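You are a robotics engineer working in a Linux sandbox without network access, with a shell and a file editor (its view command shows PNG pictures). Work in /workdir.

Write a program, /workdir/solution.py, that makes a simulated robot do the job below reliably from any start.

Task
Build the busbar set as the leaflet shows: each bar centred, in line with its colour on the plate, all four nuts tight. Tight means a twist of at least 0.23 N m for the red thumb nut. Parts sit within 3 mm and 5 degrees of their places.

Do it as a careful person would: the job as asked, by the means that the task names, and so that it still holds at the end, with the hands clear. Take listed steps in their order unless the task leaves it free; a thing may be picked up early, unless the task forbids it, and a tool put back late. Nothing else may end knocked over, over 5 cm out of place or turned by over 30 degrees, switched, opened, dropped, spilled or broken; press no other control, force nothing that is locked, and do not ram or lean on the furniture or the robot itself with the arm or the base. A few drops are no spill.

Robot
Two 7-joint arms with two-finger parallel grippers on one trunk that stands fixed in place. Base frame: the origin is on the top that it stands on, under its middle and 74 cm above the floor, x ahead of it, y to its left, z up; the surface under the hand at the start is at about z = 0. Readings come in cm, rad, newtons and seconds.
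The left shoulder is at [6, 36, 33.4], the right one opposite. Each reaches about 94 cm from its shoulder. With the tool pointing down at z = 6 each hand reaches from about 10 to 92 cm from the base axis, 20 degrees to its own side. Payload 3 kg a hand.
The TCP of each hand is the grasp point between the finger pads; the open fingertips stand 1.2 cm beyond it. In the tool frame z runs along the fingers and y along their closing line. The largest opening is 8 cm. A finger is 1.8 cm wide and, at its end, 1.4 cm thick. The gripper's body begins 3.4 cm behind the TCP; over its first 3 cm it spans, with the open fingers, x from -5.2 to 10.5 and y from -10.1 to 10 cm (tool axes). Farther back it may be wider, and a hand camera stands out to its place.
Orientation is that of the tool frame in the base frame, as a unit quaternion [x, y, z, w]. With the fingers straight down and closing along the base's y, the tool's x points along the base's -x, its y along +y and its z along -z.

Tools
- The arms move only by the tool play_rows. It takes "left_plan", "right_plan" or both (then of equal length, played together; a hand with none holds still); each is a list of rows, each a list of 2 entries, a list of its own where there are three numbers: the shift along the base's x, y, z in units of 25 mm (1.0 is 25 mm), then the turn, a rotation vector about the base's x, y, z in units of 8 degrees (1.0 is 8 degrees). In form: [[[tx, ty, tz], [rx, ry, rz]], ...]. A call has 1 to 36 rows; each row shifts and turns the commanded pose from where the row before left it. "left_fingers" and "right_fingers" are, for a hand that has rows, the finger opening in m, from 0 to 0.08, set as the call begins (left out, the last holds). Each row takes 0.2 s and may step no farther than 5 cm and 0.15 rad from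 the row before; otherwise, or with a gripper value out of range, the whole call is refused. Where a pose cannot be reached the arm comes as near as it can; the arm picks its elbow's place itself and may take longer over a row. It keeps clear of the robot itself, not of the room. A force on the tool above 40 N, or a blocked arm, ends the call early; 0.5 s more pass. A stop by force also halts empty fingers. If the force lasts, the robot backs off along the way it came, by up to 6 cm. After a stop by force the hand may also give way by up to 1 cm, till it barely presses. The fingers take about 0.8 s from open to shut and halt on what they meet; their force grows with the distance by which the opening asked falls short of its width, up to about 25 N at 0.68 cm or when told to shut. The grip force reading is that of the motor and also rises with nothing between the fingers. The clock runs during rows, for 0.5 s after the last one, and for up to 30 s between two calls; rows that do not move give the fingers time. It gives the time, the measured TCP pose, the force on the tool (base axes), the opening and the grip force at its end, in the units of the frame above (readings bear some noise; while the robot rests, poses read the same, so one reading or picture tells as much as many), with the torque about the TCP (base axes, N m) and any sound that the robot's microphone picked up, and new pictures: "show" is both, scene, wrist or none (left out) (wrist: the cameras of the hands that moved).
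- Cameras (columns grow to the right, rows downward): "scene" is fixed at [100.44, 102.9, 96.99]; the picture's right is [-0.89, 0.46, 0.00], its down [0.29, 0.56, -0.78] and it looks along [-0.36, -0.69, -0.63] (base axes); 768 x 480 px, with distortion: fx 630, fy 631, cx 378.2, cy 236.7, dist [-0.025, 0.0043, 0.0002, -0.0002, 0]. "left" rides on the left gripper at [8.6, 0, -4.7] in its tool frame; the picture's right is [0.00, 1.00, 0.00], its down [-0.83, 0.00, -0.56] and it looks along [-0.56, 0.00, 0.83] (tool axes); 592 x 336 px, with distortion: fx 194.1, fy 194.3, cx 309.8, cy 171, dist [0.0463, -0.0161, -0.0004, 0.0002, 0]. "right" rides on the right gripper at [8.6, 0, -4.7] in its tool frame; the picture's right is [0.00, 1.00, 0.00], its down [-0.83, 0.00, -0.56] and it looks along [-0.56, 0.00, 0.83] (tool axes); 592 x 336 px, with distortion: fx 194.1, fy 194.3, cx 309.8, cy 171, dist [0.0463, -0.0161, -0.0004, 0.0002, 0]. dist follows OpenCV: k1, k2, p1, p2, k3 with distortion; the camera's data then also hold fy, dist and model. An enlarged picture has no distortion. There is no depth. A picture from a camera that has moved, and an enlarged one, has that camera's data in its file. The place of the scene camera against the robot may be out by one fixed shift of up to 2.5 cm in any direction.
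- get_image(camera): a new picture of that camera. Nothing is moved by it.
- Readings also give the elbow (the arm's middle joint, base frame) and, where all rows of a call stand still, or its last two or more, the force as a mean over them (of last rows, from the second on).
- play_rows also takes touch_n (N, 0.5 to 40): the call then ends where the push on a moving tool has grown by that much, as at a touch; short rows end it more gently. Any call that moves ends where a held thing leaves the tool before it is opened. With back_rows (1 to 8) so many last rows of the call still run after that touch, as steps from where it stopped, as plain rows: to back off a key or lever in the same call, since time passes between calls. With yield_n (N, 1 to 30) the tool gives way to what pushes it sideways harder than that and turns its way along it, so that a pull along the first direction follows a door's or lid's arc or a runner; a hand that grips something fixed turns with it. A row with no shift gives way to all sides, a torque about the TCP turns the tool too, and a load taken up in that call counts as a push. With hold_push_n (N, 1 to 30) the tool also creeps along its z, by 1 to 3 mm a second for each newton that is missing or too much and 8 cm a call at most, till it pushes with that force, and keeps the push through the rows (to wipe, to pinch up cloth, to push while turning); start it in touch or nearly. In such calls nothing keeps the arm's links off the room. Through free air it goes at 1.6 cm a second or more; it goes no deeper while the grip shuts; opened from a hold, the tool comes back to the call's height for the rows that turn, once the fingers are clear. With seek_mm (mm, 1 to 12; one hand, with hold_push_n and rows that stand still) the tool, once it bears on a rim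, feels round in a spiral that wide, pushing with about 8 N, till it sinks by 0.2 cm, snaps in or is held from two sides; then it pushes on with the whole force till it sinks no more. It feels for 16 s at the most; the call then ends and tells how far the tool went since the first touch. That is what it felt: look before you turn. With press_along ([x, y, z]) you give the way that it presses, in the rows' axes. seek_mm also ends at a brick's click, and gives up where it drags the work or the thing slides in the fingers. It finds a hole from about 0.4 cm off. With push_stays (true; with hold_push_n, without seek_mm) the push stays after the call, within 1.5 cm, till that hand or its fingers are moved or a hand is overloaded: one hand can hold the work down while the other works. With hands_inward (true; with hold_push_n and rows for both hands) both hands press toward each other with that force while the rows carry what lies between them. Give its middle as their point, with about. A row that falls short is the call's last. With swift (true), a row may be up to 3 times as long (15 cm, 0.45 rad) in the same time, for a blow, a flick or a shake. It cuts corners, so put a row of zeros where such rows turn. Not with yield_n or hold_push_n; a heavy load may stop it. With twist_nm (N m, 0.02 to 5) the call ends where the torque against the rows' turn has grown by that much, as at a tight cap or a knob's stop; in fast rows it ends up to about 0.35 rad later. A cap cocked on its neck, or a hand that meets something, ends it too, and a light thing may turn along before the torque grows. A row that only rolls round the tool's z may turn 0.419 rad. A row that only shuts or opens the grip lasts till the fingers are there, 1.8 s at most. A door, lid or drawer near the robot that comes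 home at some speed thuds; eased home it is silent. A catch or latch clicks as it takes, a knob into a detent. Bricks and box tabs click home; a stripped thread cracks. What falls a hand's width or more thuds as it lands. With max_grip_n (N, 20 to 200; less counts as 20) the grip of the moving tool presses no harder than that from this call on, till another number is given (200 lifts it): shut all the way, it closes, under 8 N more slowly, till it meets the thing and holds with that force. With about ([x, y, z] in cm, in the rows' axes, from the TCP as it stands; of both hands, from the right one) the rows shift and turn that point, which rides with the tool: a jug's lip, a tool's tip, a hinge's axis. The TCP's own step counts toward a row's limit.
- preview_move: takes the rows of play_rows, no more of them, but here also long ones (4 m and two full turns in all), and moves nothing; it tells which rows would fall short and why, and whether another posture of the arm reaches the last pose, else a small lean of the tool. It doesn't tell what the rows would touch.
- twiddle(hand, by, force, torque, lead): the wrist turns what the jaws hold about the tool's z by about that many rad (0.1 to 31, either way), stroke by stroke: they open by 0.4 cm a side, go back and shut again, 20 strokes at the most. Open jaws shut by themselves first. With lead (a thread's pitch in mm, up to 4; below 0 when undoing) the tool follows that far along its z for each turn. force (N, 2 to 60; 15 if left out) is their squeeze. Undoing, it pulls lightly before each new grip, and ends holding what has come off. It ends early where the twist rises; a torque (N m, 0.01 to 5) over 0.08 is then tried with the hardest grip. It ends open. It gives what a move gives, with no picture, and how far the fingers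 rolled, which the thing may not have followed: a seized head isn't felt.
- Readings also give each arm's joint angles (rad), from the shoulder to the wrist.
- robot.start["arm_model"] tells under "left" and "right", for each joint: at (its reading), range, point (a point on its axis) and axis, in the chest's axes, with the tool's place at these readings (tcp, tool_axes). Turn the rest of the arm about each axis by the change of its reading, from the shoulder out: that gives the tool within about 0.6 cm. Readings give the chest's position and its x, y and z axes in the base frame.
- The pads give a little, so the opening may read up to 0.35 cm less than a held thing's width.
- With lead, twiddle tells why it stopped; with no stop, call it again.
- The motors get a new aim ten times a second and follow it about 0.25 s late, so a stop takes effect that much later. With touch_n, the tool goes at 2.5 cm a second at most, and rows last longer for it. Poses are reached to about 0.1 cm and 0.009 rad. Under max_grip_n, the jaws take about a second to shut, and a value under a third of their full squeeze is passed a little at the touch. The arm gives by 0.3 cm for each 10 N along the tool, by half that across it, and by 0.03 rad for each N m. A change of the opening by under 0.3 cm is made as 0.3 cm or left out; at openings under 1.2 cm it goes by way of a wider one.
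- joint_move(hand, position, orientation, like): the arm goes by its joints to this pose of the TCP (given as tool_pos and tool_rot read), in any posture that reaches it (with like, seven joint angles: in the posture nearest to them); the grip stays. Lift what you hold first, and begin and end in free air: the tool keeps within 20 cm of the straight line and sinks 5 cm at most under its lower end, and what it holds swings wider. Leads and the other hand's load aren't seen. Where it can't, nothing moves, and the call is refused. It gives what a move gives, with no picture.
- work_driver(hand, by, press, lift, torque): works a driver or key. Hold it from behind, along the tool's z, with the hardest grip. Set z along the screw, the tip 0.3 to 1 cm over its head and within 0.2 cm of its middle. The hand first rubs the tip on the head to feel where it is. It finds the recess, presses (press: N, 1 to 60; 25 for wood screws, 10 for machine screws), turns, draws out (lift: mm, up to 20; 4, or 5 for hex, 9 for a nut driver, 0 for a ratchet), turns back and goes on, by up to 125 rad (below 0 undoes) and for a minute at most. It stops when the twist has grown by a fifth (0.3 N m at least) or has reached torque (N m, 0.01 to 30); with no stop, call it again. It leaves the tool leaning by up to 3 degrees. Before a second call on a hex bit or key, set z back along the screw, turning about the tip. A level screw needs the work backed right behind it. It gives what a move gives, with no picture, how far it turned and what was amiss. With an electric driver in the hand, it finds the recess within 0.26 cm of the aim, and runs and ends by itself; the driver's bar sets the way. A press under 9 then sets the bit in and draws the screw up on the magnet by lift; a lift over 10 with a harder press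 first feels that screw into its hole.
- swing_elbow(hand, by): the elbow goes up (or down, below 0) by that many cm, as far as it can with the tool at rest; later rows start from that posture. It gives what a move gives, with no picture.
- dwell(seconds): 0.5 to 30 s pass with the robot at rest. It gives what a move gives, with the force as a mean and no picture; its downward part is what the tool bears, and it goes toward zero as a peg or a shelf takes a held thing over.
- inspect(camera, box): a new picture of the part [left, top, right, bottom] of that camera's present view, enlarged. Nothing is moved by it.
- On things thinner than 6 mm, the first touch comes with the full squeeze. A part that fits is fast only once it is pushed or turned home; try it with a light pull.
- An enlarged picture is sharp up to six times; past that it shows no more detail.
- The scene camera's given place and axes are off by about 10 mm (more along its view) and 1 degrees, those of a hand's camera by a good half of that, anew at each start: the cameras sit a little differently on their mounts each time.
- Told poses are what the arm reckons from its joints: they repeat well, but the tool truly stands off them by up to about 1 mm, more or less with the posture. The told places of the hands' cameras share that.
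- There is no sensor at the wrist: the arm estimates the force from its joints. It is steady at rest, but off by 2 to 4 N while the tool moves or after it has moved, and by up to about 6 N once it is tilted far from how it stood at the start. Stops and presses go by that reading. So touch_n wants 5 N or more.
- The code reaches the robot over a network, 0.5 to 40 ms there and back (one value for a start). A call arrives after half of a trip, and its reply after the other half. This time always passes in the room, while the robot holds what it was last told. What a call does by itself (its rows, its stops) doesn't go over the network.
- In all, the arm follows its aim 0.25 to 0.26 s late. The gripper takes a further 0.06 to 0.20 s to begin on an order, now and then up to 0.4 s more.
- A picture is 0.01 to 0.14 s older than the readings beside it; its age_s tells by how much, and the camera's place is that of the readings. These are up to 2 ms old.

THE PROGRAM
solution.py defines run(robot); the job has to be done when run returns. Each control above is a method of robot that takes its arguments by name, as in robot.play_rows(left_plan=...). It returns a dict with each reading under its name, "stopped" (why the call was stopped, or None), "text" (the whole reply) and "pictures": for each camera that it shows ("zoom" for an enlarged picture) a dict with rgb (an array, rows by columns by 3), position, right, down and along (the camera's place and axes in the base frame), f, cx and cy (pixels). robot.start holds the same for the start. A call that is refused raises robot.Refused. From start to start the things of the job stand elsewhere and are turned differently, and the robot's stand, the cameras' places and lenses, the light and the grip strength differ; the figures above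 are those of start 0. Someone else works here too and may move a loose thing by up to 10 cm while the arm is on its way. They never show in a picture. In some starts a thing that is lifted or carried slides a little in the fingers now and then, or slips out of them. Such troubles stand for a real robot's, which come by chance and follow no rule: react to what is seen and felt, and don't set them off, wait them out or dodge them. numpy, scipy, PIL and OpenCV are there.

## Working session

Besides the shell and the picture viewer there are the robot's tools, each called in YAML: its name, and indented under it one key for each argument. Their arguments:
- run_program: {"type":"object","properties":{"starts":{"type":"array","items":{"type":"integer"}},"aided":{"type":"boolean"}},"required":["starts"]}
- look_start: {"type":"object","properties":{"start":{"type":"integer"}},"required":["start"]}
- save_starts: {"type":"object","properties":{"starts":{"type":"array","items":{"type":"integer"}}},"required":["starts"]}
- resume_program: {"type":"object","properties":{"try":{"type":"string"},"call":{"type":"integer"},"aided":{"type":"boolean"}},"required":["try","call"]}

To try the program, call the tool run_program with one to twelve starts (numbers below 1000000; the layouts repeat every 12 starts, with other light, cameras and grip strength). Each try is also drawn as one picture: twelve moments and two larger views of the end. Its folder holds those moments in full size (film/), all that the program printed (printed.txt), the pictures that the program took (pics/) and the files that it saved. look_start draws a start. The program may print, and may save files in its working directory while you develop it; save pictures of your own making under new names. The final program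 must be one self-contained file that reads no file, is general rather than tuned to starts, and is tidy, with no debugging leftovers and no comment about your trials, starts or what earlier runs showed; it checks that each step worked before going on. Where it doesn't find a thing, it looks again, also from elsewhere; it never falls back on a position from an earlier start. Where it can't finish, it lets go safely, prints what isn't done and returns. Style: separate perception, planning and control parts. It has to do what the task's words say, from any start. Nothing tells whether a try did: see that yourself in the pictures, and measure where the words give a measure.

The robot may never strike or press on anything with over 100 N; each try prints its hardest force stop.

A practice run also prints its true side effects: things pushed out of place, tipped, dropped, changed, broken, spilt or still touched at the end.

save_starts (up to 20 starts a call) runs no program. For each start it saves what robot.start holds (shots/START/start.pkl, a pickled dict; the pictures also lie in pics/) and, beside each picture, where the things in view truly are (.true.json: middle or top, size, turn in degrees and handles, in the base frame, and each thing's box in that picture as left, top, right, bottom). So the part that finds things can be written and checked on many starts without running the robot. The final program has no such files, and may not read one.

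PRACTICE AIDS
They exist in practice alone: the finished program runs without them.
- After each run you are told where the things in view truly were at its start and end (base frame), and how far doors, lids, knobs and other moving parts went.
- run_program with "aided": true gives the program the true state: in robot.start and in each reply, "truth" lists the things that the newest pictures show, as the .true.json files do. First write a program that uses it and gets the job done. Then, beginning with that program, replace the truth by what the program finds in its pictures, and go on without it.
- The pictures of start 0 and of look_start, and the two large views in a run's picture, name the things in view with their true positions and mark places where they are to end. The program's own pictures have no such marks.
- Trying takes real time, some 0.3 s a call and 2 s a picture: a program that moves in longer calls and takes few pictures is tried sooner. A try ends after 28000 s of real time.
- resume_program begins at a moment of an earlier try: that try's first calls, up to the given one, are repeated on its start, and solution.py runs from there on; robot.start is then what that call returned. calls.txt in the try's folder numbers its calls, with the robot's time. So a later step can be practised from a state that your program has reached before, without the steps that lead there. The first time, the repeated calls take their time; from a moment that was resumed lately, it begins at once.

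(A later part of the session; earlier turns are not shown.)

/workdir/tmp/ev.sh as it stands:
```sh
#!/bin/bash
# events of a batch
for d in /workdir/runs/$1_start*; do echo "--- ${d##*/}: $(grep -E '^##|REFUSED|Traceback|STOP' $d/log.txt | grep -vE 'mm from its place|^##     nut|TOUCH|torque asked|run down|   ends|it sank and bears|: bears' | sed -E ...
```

run_program:
  starts: [25,27,28,30,32,33,36,37]
  aided: true

```text
start 25: the program ran to its end; ended at 1909 s after 1222 calls; force stops 0; side effects: none; picture: runs/042_start25/film.png
truly, at the start (base frame, cm): brown support middle [65.3, -9.1, 1.3], turned 169.0 degrees; grey clamp middle [47.0, 26.7, 1.0], turned 179.0 degrees; brown support middle [59.5, -8.6, 1.3], turned 176.0 degrees; grey clamp middle [36.4, 27.0, 1.0], turned 165.0 degrees; red busbar middle [47.3, -44.9, 1.8], turned 94.0 degrees; yellow busbar middle [55.6, -44.3, 1.8], turned 94.0 degrees; blue busbar middle [43.1, -45.2, 1.8], turned 94.0 degrees; black busbar middle [51.4, -44.6, 1.8], turned 94.0 degrees; phase barrier middle [38.9, -45.5, 3.1], turned 94.0 degrees; phase barrier middle [34.7, -45.8, 3.1], turned 94.0 degrees; phase barrier middle [30.5, -46.1, 3.1], turned 94.0 degrees; clear shroud middle [60.5, 20.7, 1.2], turned 81.0 degrees; red thumb nut middle [64.5, -25.0, 0.8], turned 97.0 degrees; red thumb nut middle [58.7, -22.4, 0.8], turned 86.0 degrees; red thumb nut middle [67.8, 6.1, 0.8], turned 81.0 degrees; red thumb nut middle [61.6, 3.8, 0.8], turned 82.0 degrees
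truly, at the end (base frame, cm): brown support middle [45.1, 1.1, 2.6], turned -94.0 degrees; grey clamp middle [45.2, 1.2, 5.3], turned -94.0 degrees; brown support middle [43.8, -15.9, 2.6], turned 85.0 degrees; grey clamp middle [43.8, -15.8, 5.3], turned 86.0 degrees; red busbar middle [39.4, -7.0, 4.1], turned 85.0 degrees; yellow busbar middle [42.8, -7.2, 4.1], turned 85.0 degrees; blue busbar middle [46.1, -7.6, 4.1], turned 85.0 degrees; black busbar middle [49.5, -7.8, 4.1], turned 85.0 degrees; phase barrier middle [47.8, -7.6, 4.0], turned 86.0 degrees; phase barrier middle [41.1, -7.1, 4.0], turned -94.0 degrees; phase barrier middle [44.5, -7.4, 4.0], turned -95.0 degrees; clear shroud middle [44.4, -7.3, 7.5], turned 85.0 degrees; red thumb nut middle [36.3, -15.3, 7.5], turned 123.0 degrees; red thumb nut middle [51.3, -16.4, 7.5], turned -85.0 degrees; red thumb nut middle [37.7, 1.7, 7.5], turned 18.0 degrees; red thumb nut middle [52.6, 0.5, 7.4], turned 7.0 degrees
## The busbar set is built.
 real 2417

start 27: the program ran to its end; ended at 1997 s after 1248 calls; force stops 0; side effects: none; picture: runs/042_start27/film.png
truly, at the start (base frame, cm): brown support middle [67.3, -0.1, 1.3], turned -174.0 degrees; grey clamp middle [47.3, 35.2, 1.0], turned 168.0 degrees; brown support middle [61.0, 0.3, 1.3], turned 175.0 degrees; grey clamp middle [36.8, 31.4, 1.0], turned -180.0 degrees; red busbar middle [50.4, -33.4, 1.8], turned 104.0 degrees; yellow busbar middle [58.5, -31.3, 1.8], turned 104.0 degrees; blue busbar middle [46.3, -34.4, 1.8], turned 104.0 degrees; black busbar middle [54.5, -32.3, 1.8], turned 104.0 degrees; phase barrier middle [42.2, -35.4, 3.1], turned 104.0 degrees; phase barrier middle [38.2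, -36.5, 3.1], turned 104.0 degrees; phase barrier middle [34.1, -37.5, 3.1], turned 104.0 degrees; clear shroud middle [62.9, 33.3, 1.2], turned 90.0 degrees; red thumb nut middle [67.2, -16.2, 0.8], turned 94.0 degrees; red thumb nut middle [59.2, -12.3, 0.8], turned 85.0 degrees; red thumb nut middle [67.2, 17.7, 0.8], turned 85.0 degrees; red thumb nut middle [61.6, 15.6, 0.8], turned 79.0 degrees
truly, at the end (base frame, cm): brown support middle [45.1, -5.8, 2.6], turned -94.0 degrees; grey clamp middle [46.2, 11.3, 5.3], turned -94.0 degrees; brown support middle [46.3, 11.2, 2.6], turned -94.0 degrees; grey clamp middle [45.1, -5.8, 5.3], turned -94.0 degrees; red busbar middle [40.6, 3.1, 4.1], turned 86.0 degrees; yellow busbar middle [44.0, 2.9, 4.1], turned 86.0 degrees; blue busbar middle [47.4, 2.6, 4.1], turned 86.0 degrees; black busbar middle [50.7, 2.4, 4.1], turned 86.0 degrees; phase barrier middle [42.3, 3.0, 4.0], turned 86.0 degrees; phase barrier middle [45.7, 2.7, 4.0], turned 86.0 degrees; phase barrier middle [49.0, 2.4, 4.0], turned -94.0 degrees; clear shroud middle [45.6, 2.8, 7.5], turned 86.0 degrees; red thumb nut middle [52.6, -6.3, 7.4], turned -72.0 degrees; red thumb nut middle [37.6, -5.2, 7.5], turned 122.0 degrees; red thumb nut middle [38.8, 11.7, 7.5], turned 166.0 degrees; red thumb nut middle [53.8, 10.7, 7.4], turned -55.0 degrees
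## The busbar set is built.
 real 2450

start 28: the program ran to its end; ended at 1912 s after 1184 calls; force stops 0; side effects: none; picture: runs/042_start28/film.png
truly, at the start (base frame, cm): brown support middle [66.0, -3.4, 1.3], turned -179.0 degrees; grey clamp middle [46.0, 30.8, 1.0], turned 171.0 degrees; brown support middle [60.6, -1.7, 1.3], turned -179.0 degrees; grey clamp middle [31.1, 21.6, 1.0], turned 145.0 degrees; red busbar middle [57.7, -35.3, 1.8], turned 87.0 degrees; yellow busbar middle [66.1, -35.8, 1.8], turned 87.0 degrees; blue busbar middle [53.5, -35.1, 1.8], turned 87.0 degrees; black busbar middle [61.9, -35.5, 1.8], turned 87.0 degrees; phase barrier middle [49.3, -34.9, 3.1], turned 87.0 degrees; phase barrier middle [45.1, -34.7, 3.1], turned 87.0 degrees; phase barrier middle [40.9, -34.5, 3.1], turned 87.0 degrees; clear shroud middle [61.0, 27.4, 1.2], turned 86.0 degrees; red thumb nut middle [66.9, -16.6, 0.8], turned 66.0 degrees; red thumb nut middle [61.2, -16.3, 0.8], turned 91.0 degrees; red thumb nut middle [67.2, 11.7, 0.8], turned 90.0 degrees; red thumb nut middle [61.3, 12.5, 0.8], turned 95.0 degrees
truly, at the end (base frame, cm): brown support middle [46.4, -11.2, 2.6], turned 91.0 degrees; grey clamp middle [46.4, -11.1, 5.3], turned 91.0 degrees; brown support middle [46.2, 5.8, 2.6], turned -89.0 degrees; grey clamp middle [46.1, 5.9, 5.3], turned 91.0 degrees; red busbar middle [41.2, -2.6, 4.1], turned 91.0 degrees; yellow busbar middle [44.5, -2.6, 4.1], turned 91.0 degrees; blue busbar middle [48.0, -2.5, 4.1], turned 91.0 degrees; black busbar middle [51.4, -2.5, 4.1], turned 91.0 degrees; phase barrier middle [46.3, -2.6, 4.0], turned 91.0 degrees; phase barrier middle [42.8, -2.7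, 4.0], turned 91.0 degrees; phase barrier middle [49.7, -2.5, 4.0], turned 90.0 degrees; clear shroud middle [46.3, -2.6, 7.5], turned 91.0 degrees; red thumb nut middle [53.8, -11.1, 7.5], turned 51.0 degrees; red thumb nut middle [38.8, -11.2, 7.5], turned 61.0 degrees; red thumb nut middle [38.7, 5.8, 7.5], turned -5.0 degrees; red thumb nut middle [53.7, 5.9, 7.5], turned 23.0 degrees
## The busbar set is built.
 real 2371

start 30: the program ran to its end; ended at 904 s after 454 calls; force stops 10, the hardest at 268 N; side effects: none; picture: runs/042_start30/film.png
truly, at the start (base frame, cm): brown support middle [66.4, 0.0, 1.3], turned -176.0 degrees; grey clamp middle [45.0, 31.0, 1.0], turned -179.0 degrees; brown support middle [60.7, -0.9, 1.3], turned 176.0 degrees; grey clamp middle [40.0, 26.6, 1.0], turned -177.0 degrees; red busbar middle [46.6, -39.7, 1.8], turned 82.0 degrees; yellow busbar middle [54.9, -40.8, 1.8], turned 82.0 degrees; blue busbar middle [42.4, -39.2, 1.8], turned 82.0 degrees; black busbar middle [50.8, -40.3, 1.8], turned 82.0 degrees; phase barrier middle [38.3, -38.6, 3.1], turned 82.0 degrees; phase barrier middle [34.1, -38.1, 3.1], turned 82.0 degrees; phase barrier middle [30.0, -37.5, 3.1], turned 82.0 degrees; clear shroud middle [59.1, 29.7, 1.2], turned 79.0 degrees; red thumb nut middle [56.2, -22.8, 0.8], turned 65.0 degrees; red thumb nut middle [62.0, -20.3, 0.8], turned 69.0 degrees; red thumb nut middle [67.2, 13.1, 0.8], turned 97.0 degrees; red thumb nut middle [62.3, 12.2, 0.8], turned 101.0 degrees
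truly, at the end (base frame, cm): brown support middle [45.7, -10.0, 2.6], turned 90.0 degrees; grey clamp middle [45.7, -10.0, 5.3], turned 90.0 degrees; brown support middle [45.7, 7.1, 2.6], turned -90.0 degrees; grey clamp middle [40.0, 26.6, 1.0], turned -177.0 degrees; red busbar middle [40.6, -1.4, 4.1], turned 90.0 degrees; yellow busbar middle [44.0, -1.5, 4.1], turned 90.0 degrees; blue busbar middle [47.4, -1.4, 4.1], turned 90.0 degrees; black busbar middle [50.8, -1.4, 4.1], turned 90.0 degrees; phase barrier middle [42.3, -1.4, 4.0], turned 90.0 degrees; phase barrier middle [45.7, -1.5, 4.0], turned -90.0 degrees; phase barrier middle [49.1, -1.4, 4.0], turned -90.0 degrees; clear shroud middle [59.1, 29.7, 1.2], turned 79.0 degrees; red thumb nut middle [56.2, -22.8, 0.8], turned 65.0 degrees; red thumb nut middle [62.0, -20.3, 0.8], turned 69.0 degrees; red thumb nut middle [67.2, 13.1, 0.8], turned 97.0 degrees; red thumb nut middle [62.3, 12.2, 0.8], turned 101.0 degrees
## Stopped: too many mishaps in one step. Not done: left clamp, shroud, nut 1, nut 2, nut 3, nut 4, tightening the nuts.
 real 1006

start 32: the program ran to its end; ended at 1847 s after 1134 calls; force stops 0; side effects: none; picture: runs/042_start32/film.png
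truly, at the start (base frame, cm): brown support middle [65.1, -8.8, 1.3], turned 176.0 degrees; grey clamp middle [47.6, 29.2, 1.0], turned 164.0 degrees; brown support middle [60.2, -7.1, 1.3], turned 174.0 degrees; grey clamp middle [39.7, 27.5, 1.0], turned 168.0 degrees; red busbar middle [55.3, -43.1, 1.8], turned 89.0 degrees; yellow busbar middle [63.7, -43.3, 1.8], turned 89.0 degrees; blue busbar middle [51.1, -43.0, 1.8], turned 89.0 degrees; black busbar middle [59.5, -43.2, 1.8], turned 89.0 degrees; phase barrier middle [46.9, -42.9, 3.1], turned 89.0 degrees; phase barrier middle [42.7, -42.8, 3.1], turned 89.0 degrees; phase barrier middle [38.5, -42.7, 3.1], turned 89.0 degrees; clear shroud middle [61.9, 23.3, 1.2], turned 85.0 degrees; red thumb nut middle [63.6, -24.5, 0.8], turned 109.0 degrees; red thumb nut middle [59.0, -20.7, 0.8], turned 85.0 degrees; red thumb nut middle [67.1, 5.1, 0.8], turned 64.0 degrees; red thumb nut middle [61.0, 5.4, 0.8], turned 84.0 degrees
truly, at the end (base frame, cm): brown support middle [44.7, -14.2, 2.6], turned 85.0 degrees; grey clamp middle [46.1, 2.8, 5.3], turned -95.0 degrees; brown support middle [46.1, 2.8, 2.6], turned -95.0 degrees; grey clamp middle [44.6, -14.1, 5.3], turned -95.0 degrees; red busbar middle [40.3, -5.4, 4.1], turned 85.0 degrees; yellow busbar middle [43.7, -5.5, 4.1], turned 85.0 degrees; blue busbar middle [47.1, -5.7, 4.1], turned 85.0 degrees; black busbar middle [50.4, -6.1, 4.1], turned 85.0 degrees; phase barrier middle [45.3, -5.7, 4.0], turned 85.0 degrees; phase barrier middle [48.7, -6.0, 4.0], turned 85.0 degrees; phase barrier middle [42.0, -5.4, 4.0], turned 85.0 degrees; clear shroud middle [45.3, -5.6, 7.5], turned 85.0 degrees; red thumb nut middle [52.1, -14.8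, 7.5], turned 84.0 degrees; red thumb nut middle [37.2, -13.6, 7.5], turned 61.0 degrees; red thumb nut middle [38.6, 3.4, 7.5], turned -25.0 degrees; red thumb nut middle [53.5, 2.1, 7.5], turned 36.0 degrees
## The busbar set is built.
 real 2346

start 33: the program ran to its end; ended at 2054 s after 1316 calls; force stops 0; side effects: none; picture: runs/042_start33/film.png
truly, at the start (base frame, cm): brown support middle [65.5, -10.9, 1.3], turned 175.0 degrees; grey clamp middle [47.0, 19.0, 1.0], turned 177.0 degrees; brown support middle [59.7, -11.2, 1.3], turned 174.0 degrees; grey clamp middle [36.0, 23.1, 1.0], turned 176.0 degrees; red busbar middle [43.1, -44.6, 1.8], turned 63.0 degrees; yellow busbar middle [50.6, -48.5, 1.8], turned 63.0 degrees; blue busbar middle [39.4, -42.7, 1.8], turned 63.0 degrees; black busbar middle [46.8, -46.6, 1.8], turned 63.0 degrees; phase barrier middle [35.7, -40.8, 3.1], turned 63.0 degrees; phase barrier middle [31.9, -38.8, 3.1], turned 63.0 degrees; phase barrier middle [28.2, -36.9, 3.1], turned 63.0 degrees; clear shroud middle [62.0, 23.3, 1.2], turned 86.0 degrees; red thumb nut middle [54.5, -28.8, 0.8], turned 56.0 degrees; red thumb nut middle [57.6, -23.5, 0.8], turned 91.0 degrees; red thumb nut middle [65.2, 5.9, 0.8], turned 80.0 degrees; red thumb nut middle [59.7, 1.9, 0.8], turned 83.0 degrees
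truly, at the end (base frame, cm): brown support middle [43.7, 0.6, 2.6], turned -96.0 degrees; grey clamp middle [41.7, -16.3, 5.3], turned 84.0 degrees; brown support middle [41.8, -16.4, 2.6], turned 83.0 degrees; grey clamp middle [43.7, 0.6, 5.3], turned -96.0 degrees; red busbar middle [37.7, -7.3, 4.1], turned 83.0 degrees; yellow busbar middle [41.0, -7.7, 4.1], turned 83.0 degrees; blue busbar middle [44.4, -8.0, 4.1], turned 83.0 degrees; black busbar middle [47.8, -8.4, 4.1], turned 83.0 degrees; phase barrier middle [42.8, -7.8, 4.0], turned -96.0 degrees; phase barrier middle [39.4, -7.5, 4.0], turned -96.0 degrees; phase barrier middle [46.1, -8.2, 4.0], turned -96.0 degrees; clear shroud middle [42.8, -7.8, 7.5], turned 84.0 degrees; red thumb nut middle [49.2, -17.2, 7.4], turned -97.0 degrees; red thumb nut middle [34.3, -15.5, 7.5], turned 172.0 degrees; red thumb nut middle [36.2, 1.4, 7.5], turned 175.0 degrees; red thumb nut middle [51.1, -0.3, 7.4], turned 9.0 degrees
## The busbar set is built.
 real 2622

start 36: the program ran to its end; ended at 1957 s after 1178 calls; force stops 0; side effects: none; picture: runs/042_start36/film.png
truly, at the start (base frame, cm): brown support middle [66.0, 6.5, 1.3], turned -172.0 degrees; grey clamp middle [36.9, 29.3, 1.0], turned -170.0 degrees; brown support middle [60.3, 7.3, 1.3], turned -173.0 degrees; grey clamp middle [27.7, 34.9, 1.0], turned 180.0 degrees; red busbar middle [61.7, -29.3, 1.8], turned 107.0 degrees; yellow busbar middle [69.7, -26.8, 1.8], turned 107.0 degrees; blue busbar middle [57.7, -30.6, 1.8], turned 107.0 degrees; black busbar middle [65.7, -28.1, 1.8], turned 107.0 degrees; phase barrier middle [53.7, -31.8, 3.1], turned 107.0 degrees; phase barrier middle [49.7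, -33.1, 3.1], turned 107.0 degrees; phase barrier middle [45.7, -34.3, 3.1], turned 107.0 degrees; clear shroud middle [50.9, 35.0, 1.2], turned 87.0 degrees; red thumb nut middle [66.2, -6.5, 0.8], turned 95.0 degrees; red thumb nut middle [60.6, -5.4, 0.8], turned 100.0 degrees; red thumb nut middle [63.3, 19.8, 0.8], turned 95.0 degrees; red thumb nut middle [55.2, 20.4, 0.8], turned 100.0 degrees
truly, at the end (base frame, cm): brown support middle [44.8, -5.4, 2.6], turned 100.0 degrees; grey clamp middle [44.7, -5.3, 5.3], turned 100.0 degrees; brown support middle [41.9, 11.4, 2.6], turned -80.0 degrees; grey clamp middle [41.9, 11.5, 5.3], turned 100.0 degrees; red busbar middle [38.3, 2.2, 4.1], turned 100.0 degrees; yellow busbar middle [41.7, 2.7, 4.1], turned 100.0 degrees; blue busbar middle [45.0, 3.4, 4.1], turned 100.0 degrees; black busbar middle [48.4, 4.0, 4.1], turned 100.0 degrees; phase barrier middle [46.7, 3.6, 4.0], turned 100.0 degrees; phase barrier middle [43.4, 3.1, 4.0], turned 100.0 degrees; phase barrier middle [40.0, 2.6, 4.0], turned 100.0 degrees; clear shroud middle [43.4, 3.1, 7.5], turned 100.0 degrees; red thumb nut middle [52.2, -4.1, 7.5], turned 4.0 degrees; red thumb nut middle [37.4, -6.6, 7.5], turned 64.0 degrees; red thumb nut middle [34.5, 10.1, 7.5], turned 54.0 degrees; red thumb nut middle [49.3, 12.7, 7.4], turned -104.0 degrees
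## The busbar set is built.
 real 2470

start 37: the program ran to its end; ended at 2022 s after 1360 calls; force stops 0; side effects: none; picture: runs/042_start37/film.png
truly, at the start (base frame, cm): brown support middle [65.3, -9.1, 1.3], turned 169.0 degrees; grey clamp middle [47.0, 26.7, 1.0], turned 179.0 degrees; brown support middle [59.5, -8.6, 1.3], turned 176.0 degrees; grey clamp middle [36.4, 27.0, 1.0], turned 165.0 degrees; red busbar middle [47.3, -44.9, 1.8], turned 94.0 degrees; yellow busbar middle [55.6, -44.3, 1.8], turned 94.0 degrees; blue busbar middle [43.1, -45.2, 1.8], turned 94.0 degrees; black busbar middle [51.4, -44.6, 1.8], turned 94.0 degrees; phase barrier middle [38.9, -45.5, 3.1], turned 94.0 degrees; phase barrier middle [34.7, -45.8, 3.1], turned 94.0 degrees; phase barrier middle [30.5, -46.1, 3.1], turned 94.0 degrees; clear shroud middle [60.5, 20.7, 1.2], turned 81.0 degrees; red thumb nut middle [64.5, -25.0, 0.8], turned 97.0 degrees; red thumb nut middle [58.7, -22.4, 0.8], turned 86.0 degrees; red thumb nut middle [67.8, 6.1, 0.8], turned 81.0 degrees; red thumb nut middle [61.6, 3.8, 0.8], turned 82.0 degrees
truly, at the end (base frame, cm): brown support middle [43.8, -15.8, 2.6], turned 85.0 degrees; grey clamp middle [45.1, 1.1, 5.3], turned -94.0 degrees; brown support middle [45.1, 1.1, 2.6], turned -95.0 degrees; grey clamp middle [43.8, -15.8, 5.3], turned 86.0 degrees; red busbar middle [39.3, -7.0, 4.1], turned 86.0 degrees; yellow busbar middle [42.7, -7.3, 4.1], turned 86.0 degrees; blue busbar middle [46.1, -7.6, 4.1], turned 86.0 degrees; black busbar middle [49.5, -7.7, 4.1], turned 86.0 degrees; phase barrier middle [47.9, -7.6, 4.0], turned 86.0 degrees; phase barrier middle [44.5, -7.4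, 4.0], turned -94.0 degrees; phase barrier middle [41.0, -7.1, 4.0], turned -94.0 degrees; clear shroud middle [44.5, -7.3, 7.5], turned 85.0 degrees; red thumb nut middle [51.3, -16.4, 7.4], turned -103.0 degrees; red thumb nut middle [36.3, -15.3, 7.5], turned 91.0 degrees; red thumb nut middle [37.7, 1.7, 7.5], turned 164.0 degrees; red thumb nut middle [52.6, 0.5, 7.4], turned -67.0 degrees
## The busbar set is built.
 real 2630
```

```bash
cd /workdir && ls && wc -l src/*.py solution.py && tmp/ev.sh 042 40
```

```text
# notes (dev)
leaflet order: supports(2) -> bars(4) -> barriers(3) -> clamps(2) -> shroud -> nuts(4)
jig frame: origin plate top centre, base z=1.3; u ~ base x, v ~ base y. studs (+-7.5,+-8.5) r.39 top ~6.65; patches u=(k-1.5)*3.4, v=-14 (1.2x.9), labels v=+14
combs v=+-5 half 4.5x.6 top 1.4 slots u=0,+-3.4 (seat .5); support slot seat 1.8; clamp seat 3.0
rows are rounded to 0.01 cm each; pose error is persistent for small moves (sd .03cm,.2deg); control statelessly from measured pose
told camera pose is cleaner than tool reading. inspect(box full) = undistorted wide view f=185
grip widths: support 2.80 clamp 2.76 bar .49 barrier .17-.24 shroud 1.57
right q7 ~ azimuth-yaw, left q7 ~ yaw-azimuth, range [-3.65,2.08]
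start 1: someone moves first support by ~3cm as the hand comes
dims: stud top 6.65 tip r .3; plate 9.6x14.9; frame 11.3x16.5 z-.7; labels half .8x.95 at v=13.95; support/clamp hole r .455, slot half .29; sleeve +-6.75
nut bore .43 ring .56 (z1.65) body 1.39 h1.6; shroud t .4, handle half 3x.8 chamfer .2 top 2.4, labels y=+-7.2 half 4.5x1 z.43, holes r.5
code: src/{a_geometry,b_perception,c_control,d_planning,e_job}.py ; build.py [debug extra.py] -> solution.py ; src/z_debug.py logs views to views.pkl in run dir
leaflet: leans 29.5 deg, ~41.5 wide, foot >=4.8 from rear studs (hand clears at nut height by ~1); clamps near it in layouts 4,6,8 -> grip at x=-5.3. tmp/leaf.pkl has per-layout plane; tmp/vw.py RUN n n.. draws views to tmp/m.png
build.py
devlib.py
exp.py
exp_drop.py
exp_slip.py
geo.py
mont.py
pics
runs
shots
showlog.py
solution.py
src
src_v1
src_v2
src_v3
src_v4
start0
tmp
   374 src/a_geometry.py
   490 src/b_perception.py
   223 src/c_control.py
   253 src/d_planning.py
   530 src/e_job.py
   100 src/z_debug.py
  1970 solution.py
  3940 total
--- 042_start25: The busbar set is built.;
--- 042_start27: The busbar set is built.;
--- 042_start28: The busbar set is built.;
--- 042_start30: left clamp: the clamp is not where it was seen; trying again;#293 r (34.41,-72.73,10.25) : the force on the tool passed its limit at 268 N (the readings are from after the stop) ;left clamp: the hand did not get over the clamp; trying again;#306 r (34.38,-72.75,10.23) : the force on the tool passed its limit at 176 N (the readings are from after the stop) ;left clamp: the hand did not get over the clamp; trying again;#319 r (34.44,-72.75,10.24) : the force on the tool passed its limit at 167 N (the readings are from after the stop) ;left clamp: the hand did not get over the clamp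; trying again;#332 r (34.55,-72.69,10.25) : the force on the tool passed its limit at 174 N (the readings are from after the stop) ;left clamp: the hand did not get over the clamp; trying again;#345 r (34.45,-72.81,10.24) : the force on the tool passed its limit at 185 N (the readings are from after the stop) ;left clamp: the hand did not get over the clamp; trying again;#364 r (34.44,-72.71,10.23) : the force on the tool passed its limit at 216 N (the readings are from after the stop) ;left clamp: the hand did not get over the clamp; trying again;#377 r (34.39,-72.73,10.23) : the force on the tool passed its limit at 202 N (the readings are from after the stop) ;left clamp: the hand did not get over the clamp; trying again;#390 r (34.42,-72.68,10.24) : the force on the tool passed its limit at 174 N (the readings are from after the stop) ;left clamp: the hand did not get over the clamp; trying again;#409 r (34.34,-72.72,10.25) : the force on the tool passed its limit at 138 N (the readings are from after the stop) ;left clamp: the hand did not get over the clamp; trying again;#434 r (34.48,-72.74,10.23) : the force on the tool passed its limit at 210 N (the readings are from after the stop) ;left clamp: the hand did not get over the clamp; trying again;Stopped: too many mishaps in one step. Not done: left clamp, shroud, nut 1, nut 2, nut 3, nut 4, tightening the nuts.;
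--- 042_start32: #42 r (60.06,-7.06,5.21) : the held thing left the tool ;right support: the support has slipped out of the fingers; trying again;The busbar set is built.;
--- 042_start33: right clamp: the fingers missed the clamp; trying again;The busbar set is built.;
--- 042_start36: The busbar set is built.;
--- 042_start37: The busbar set is built.;
```

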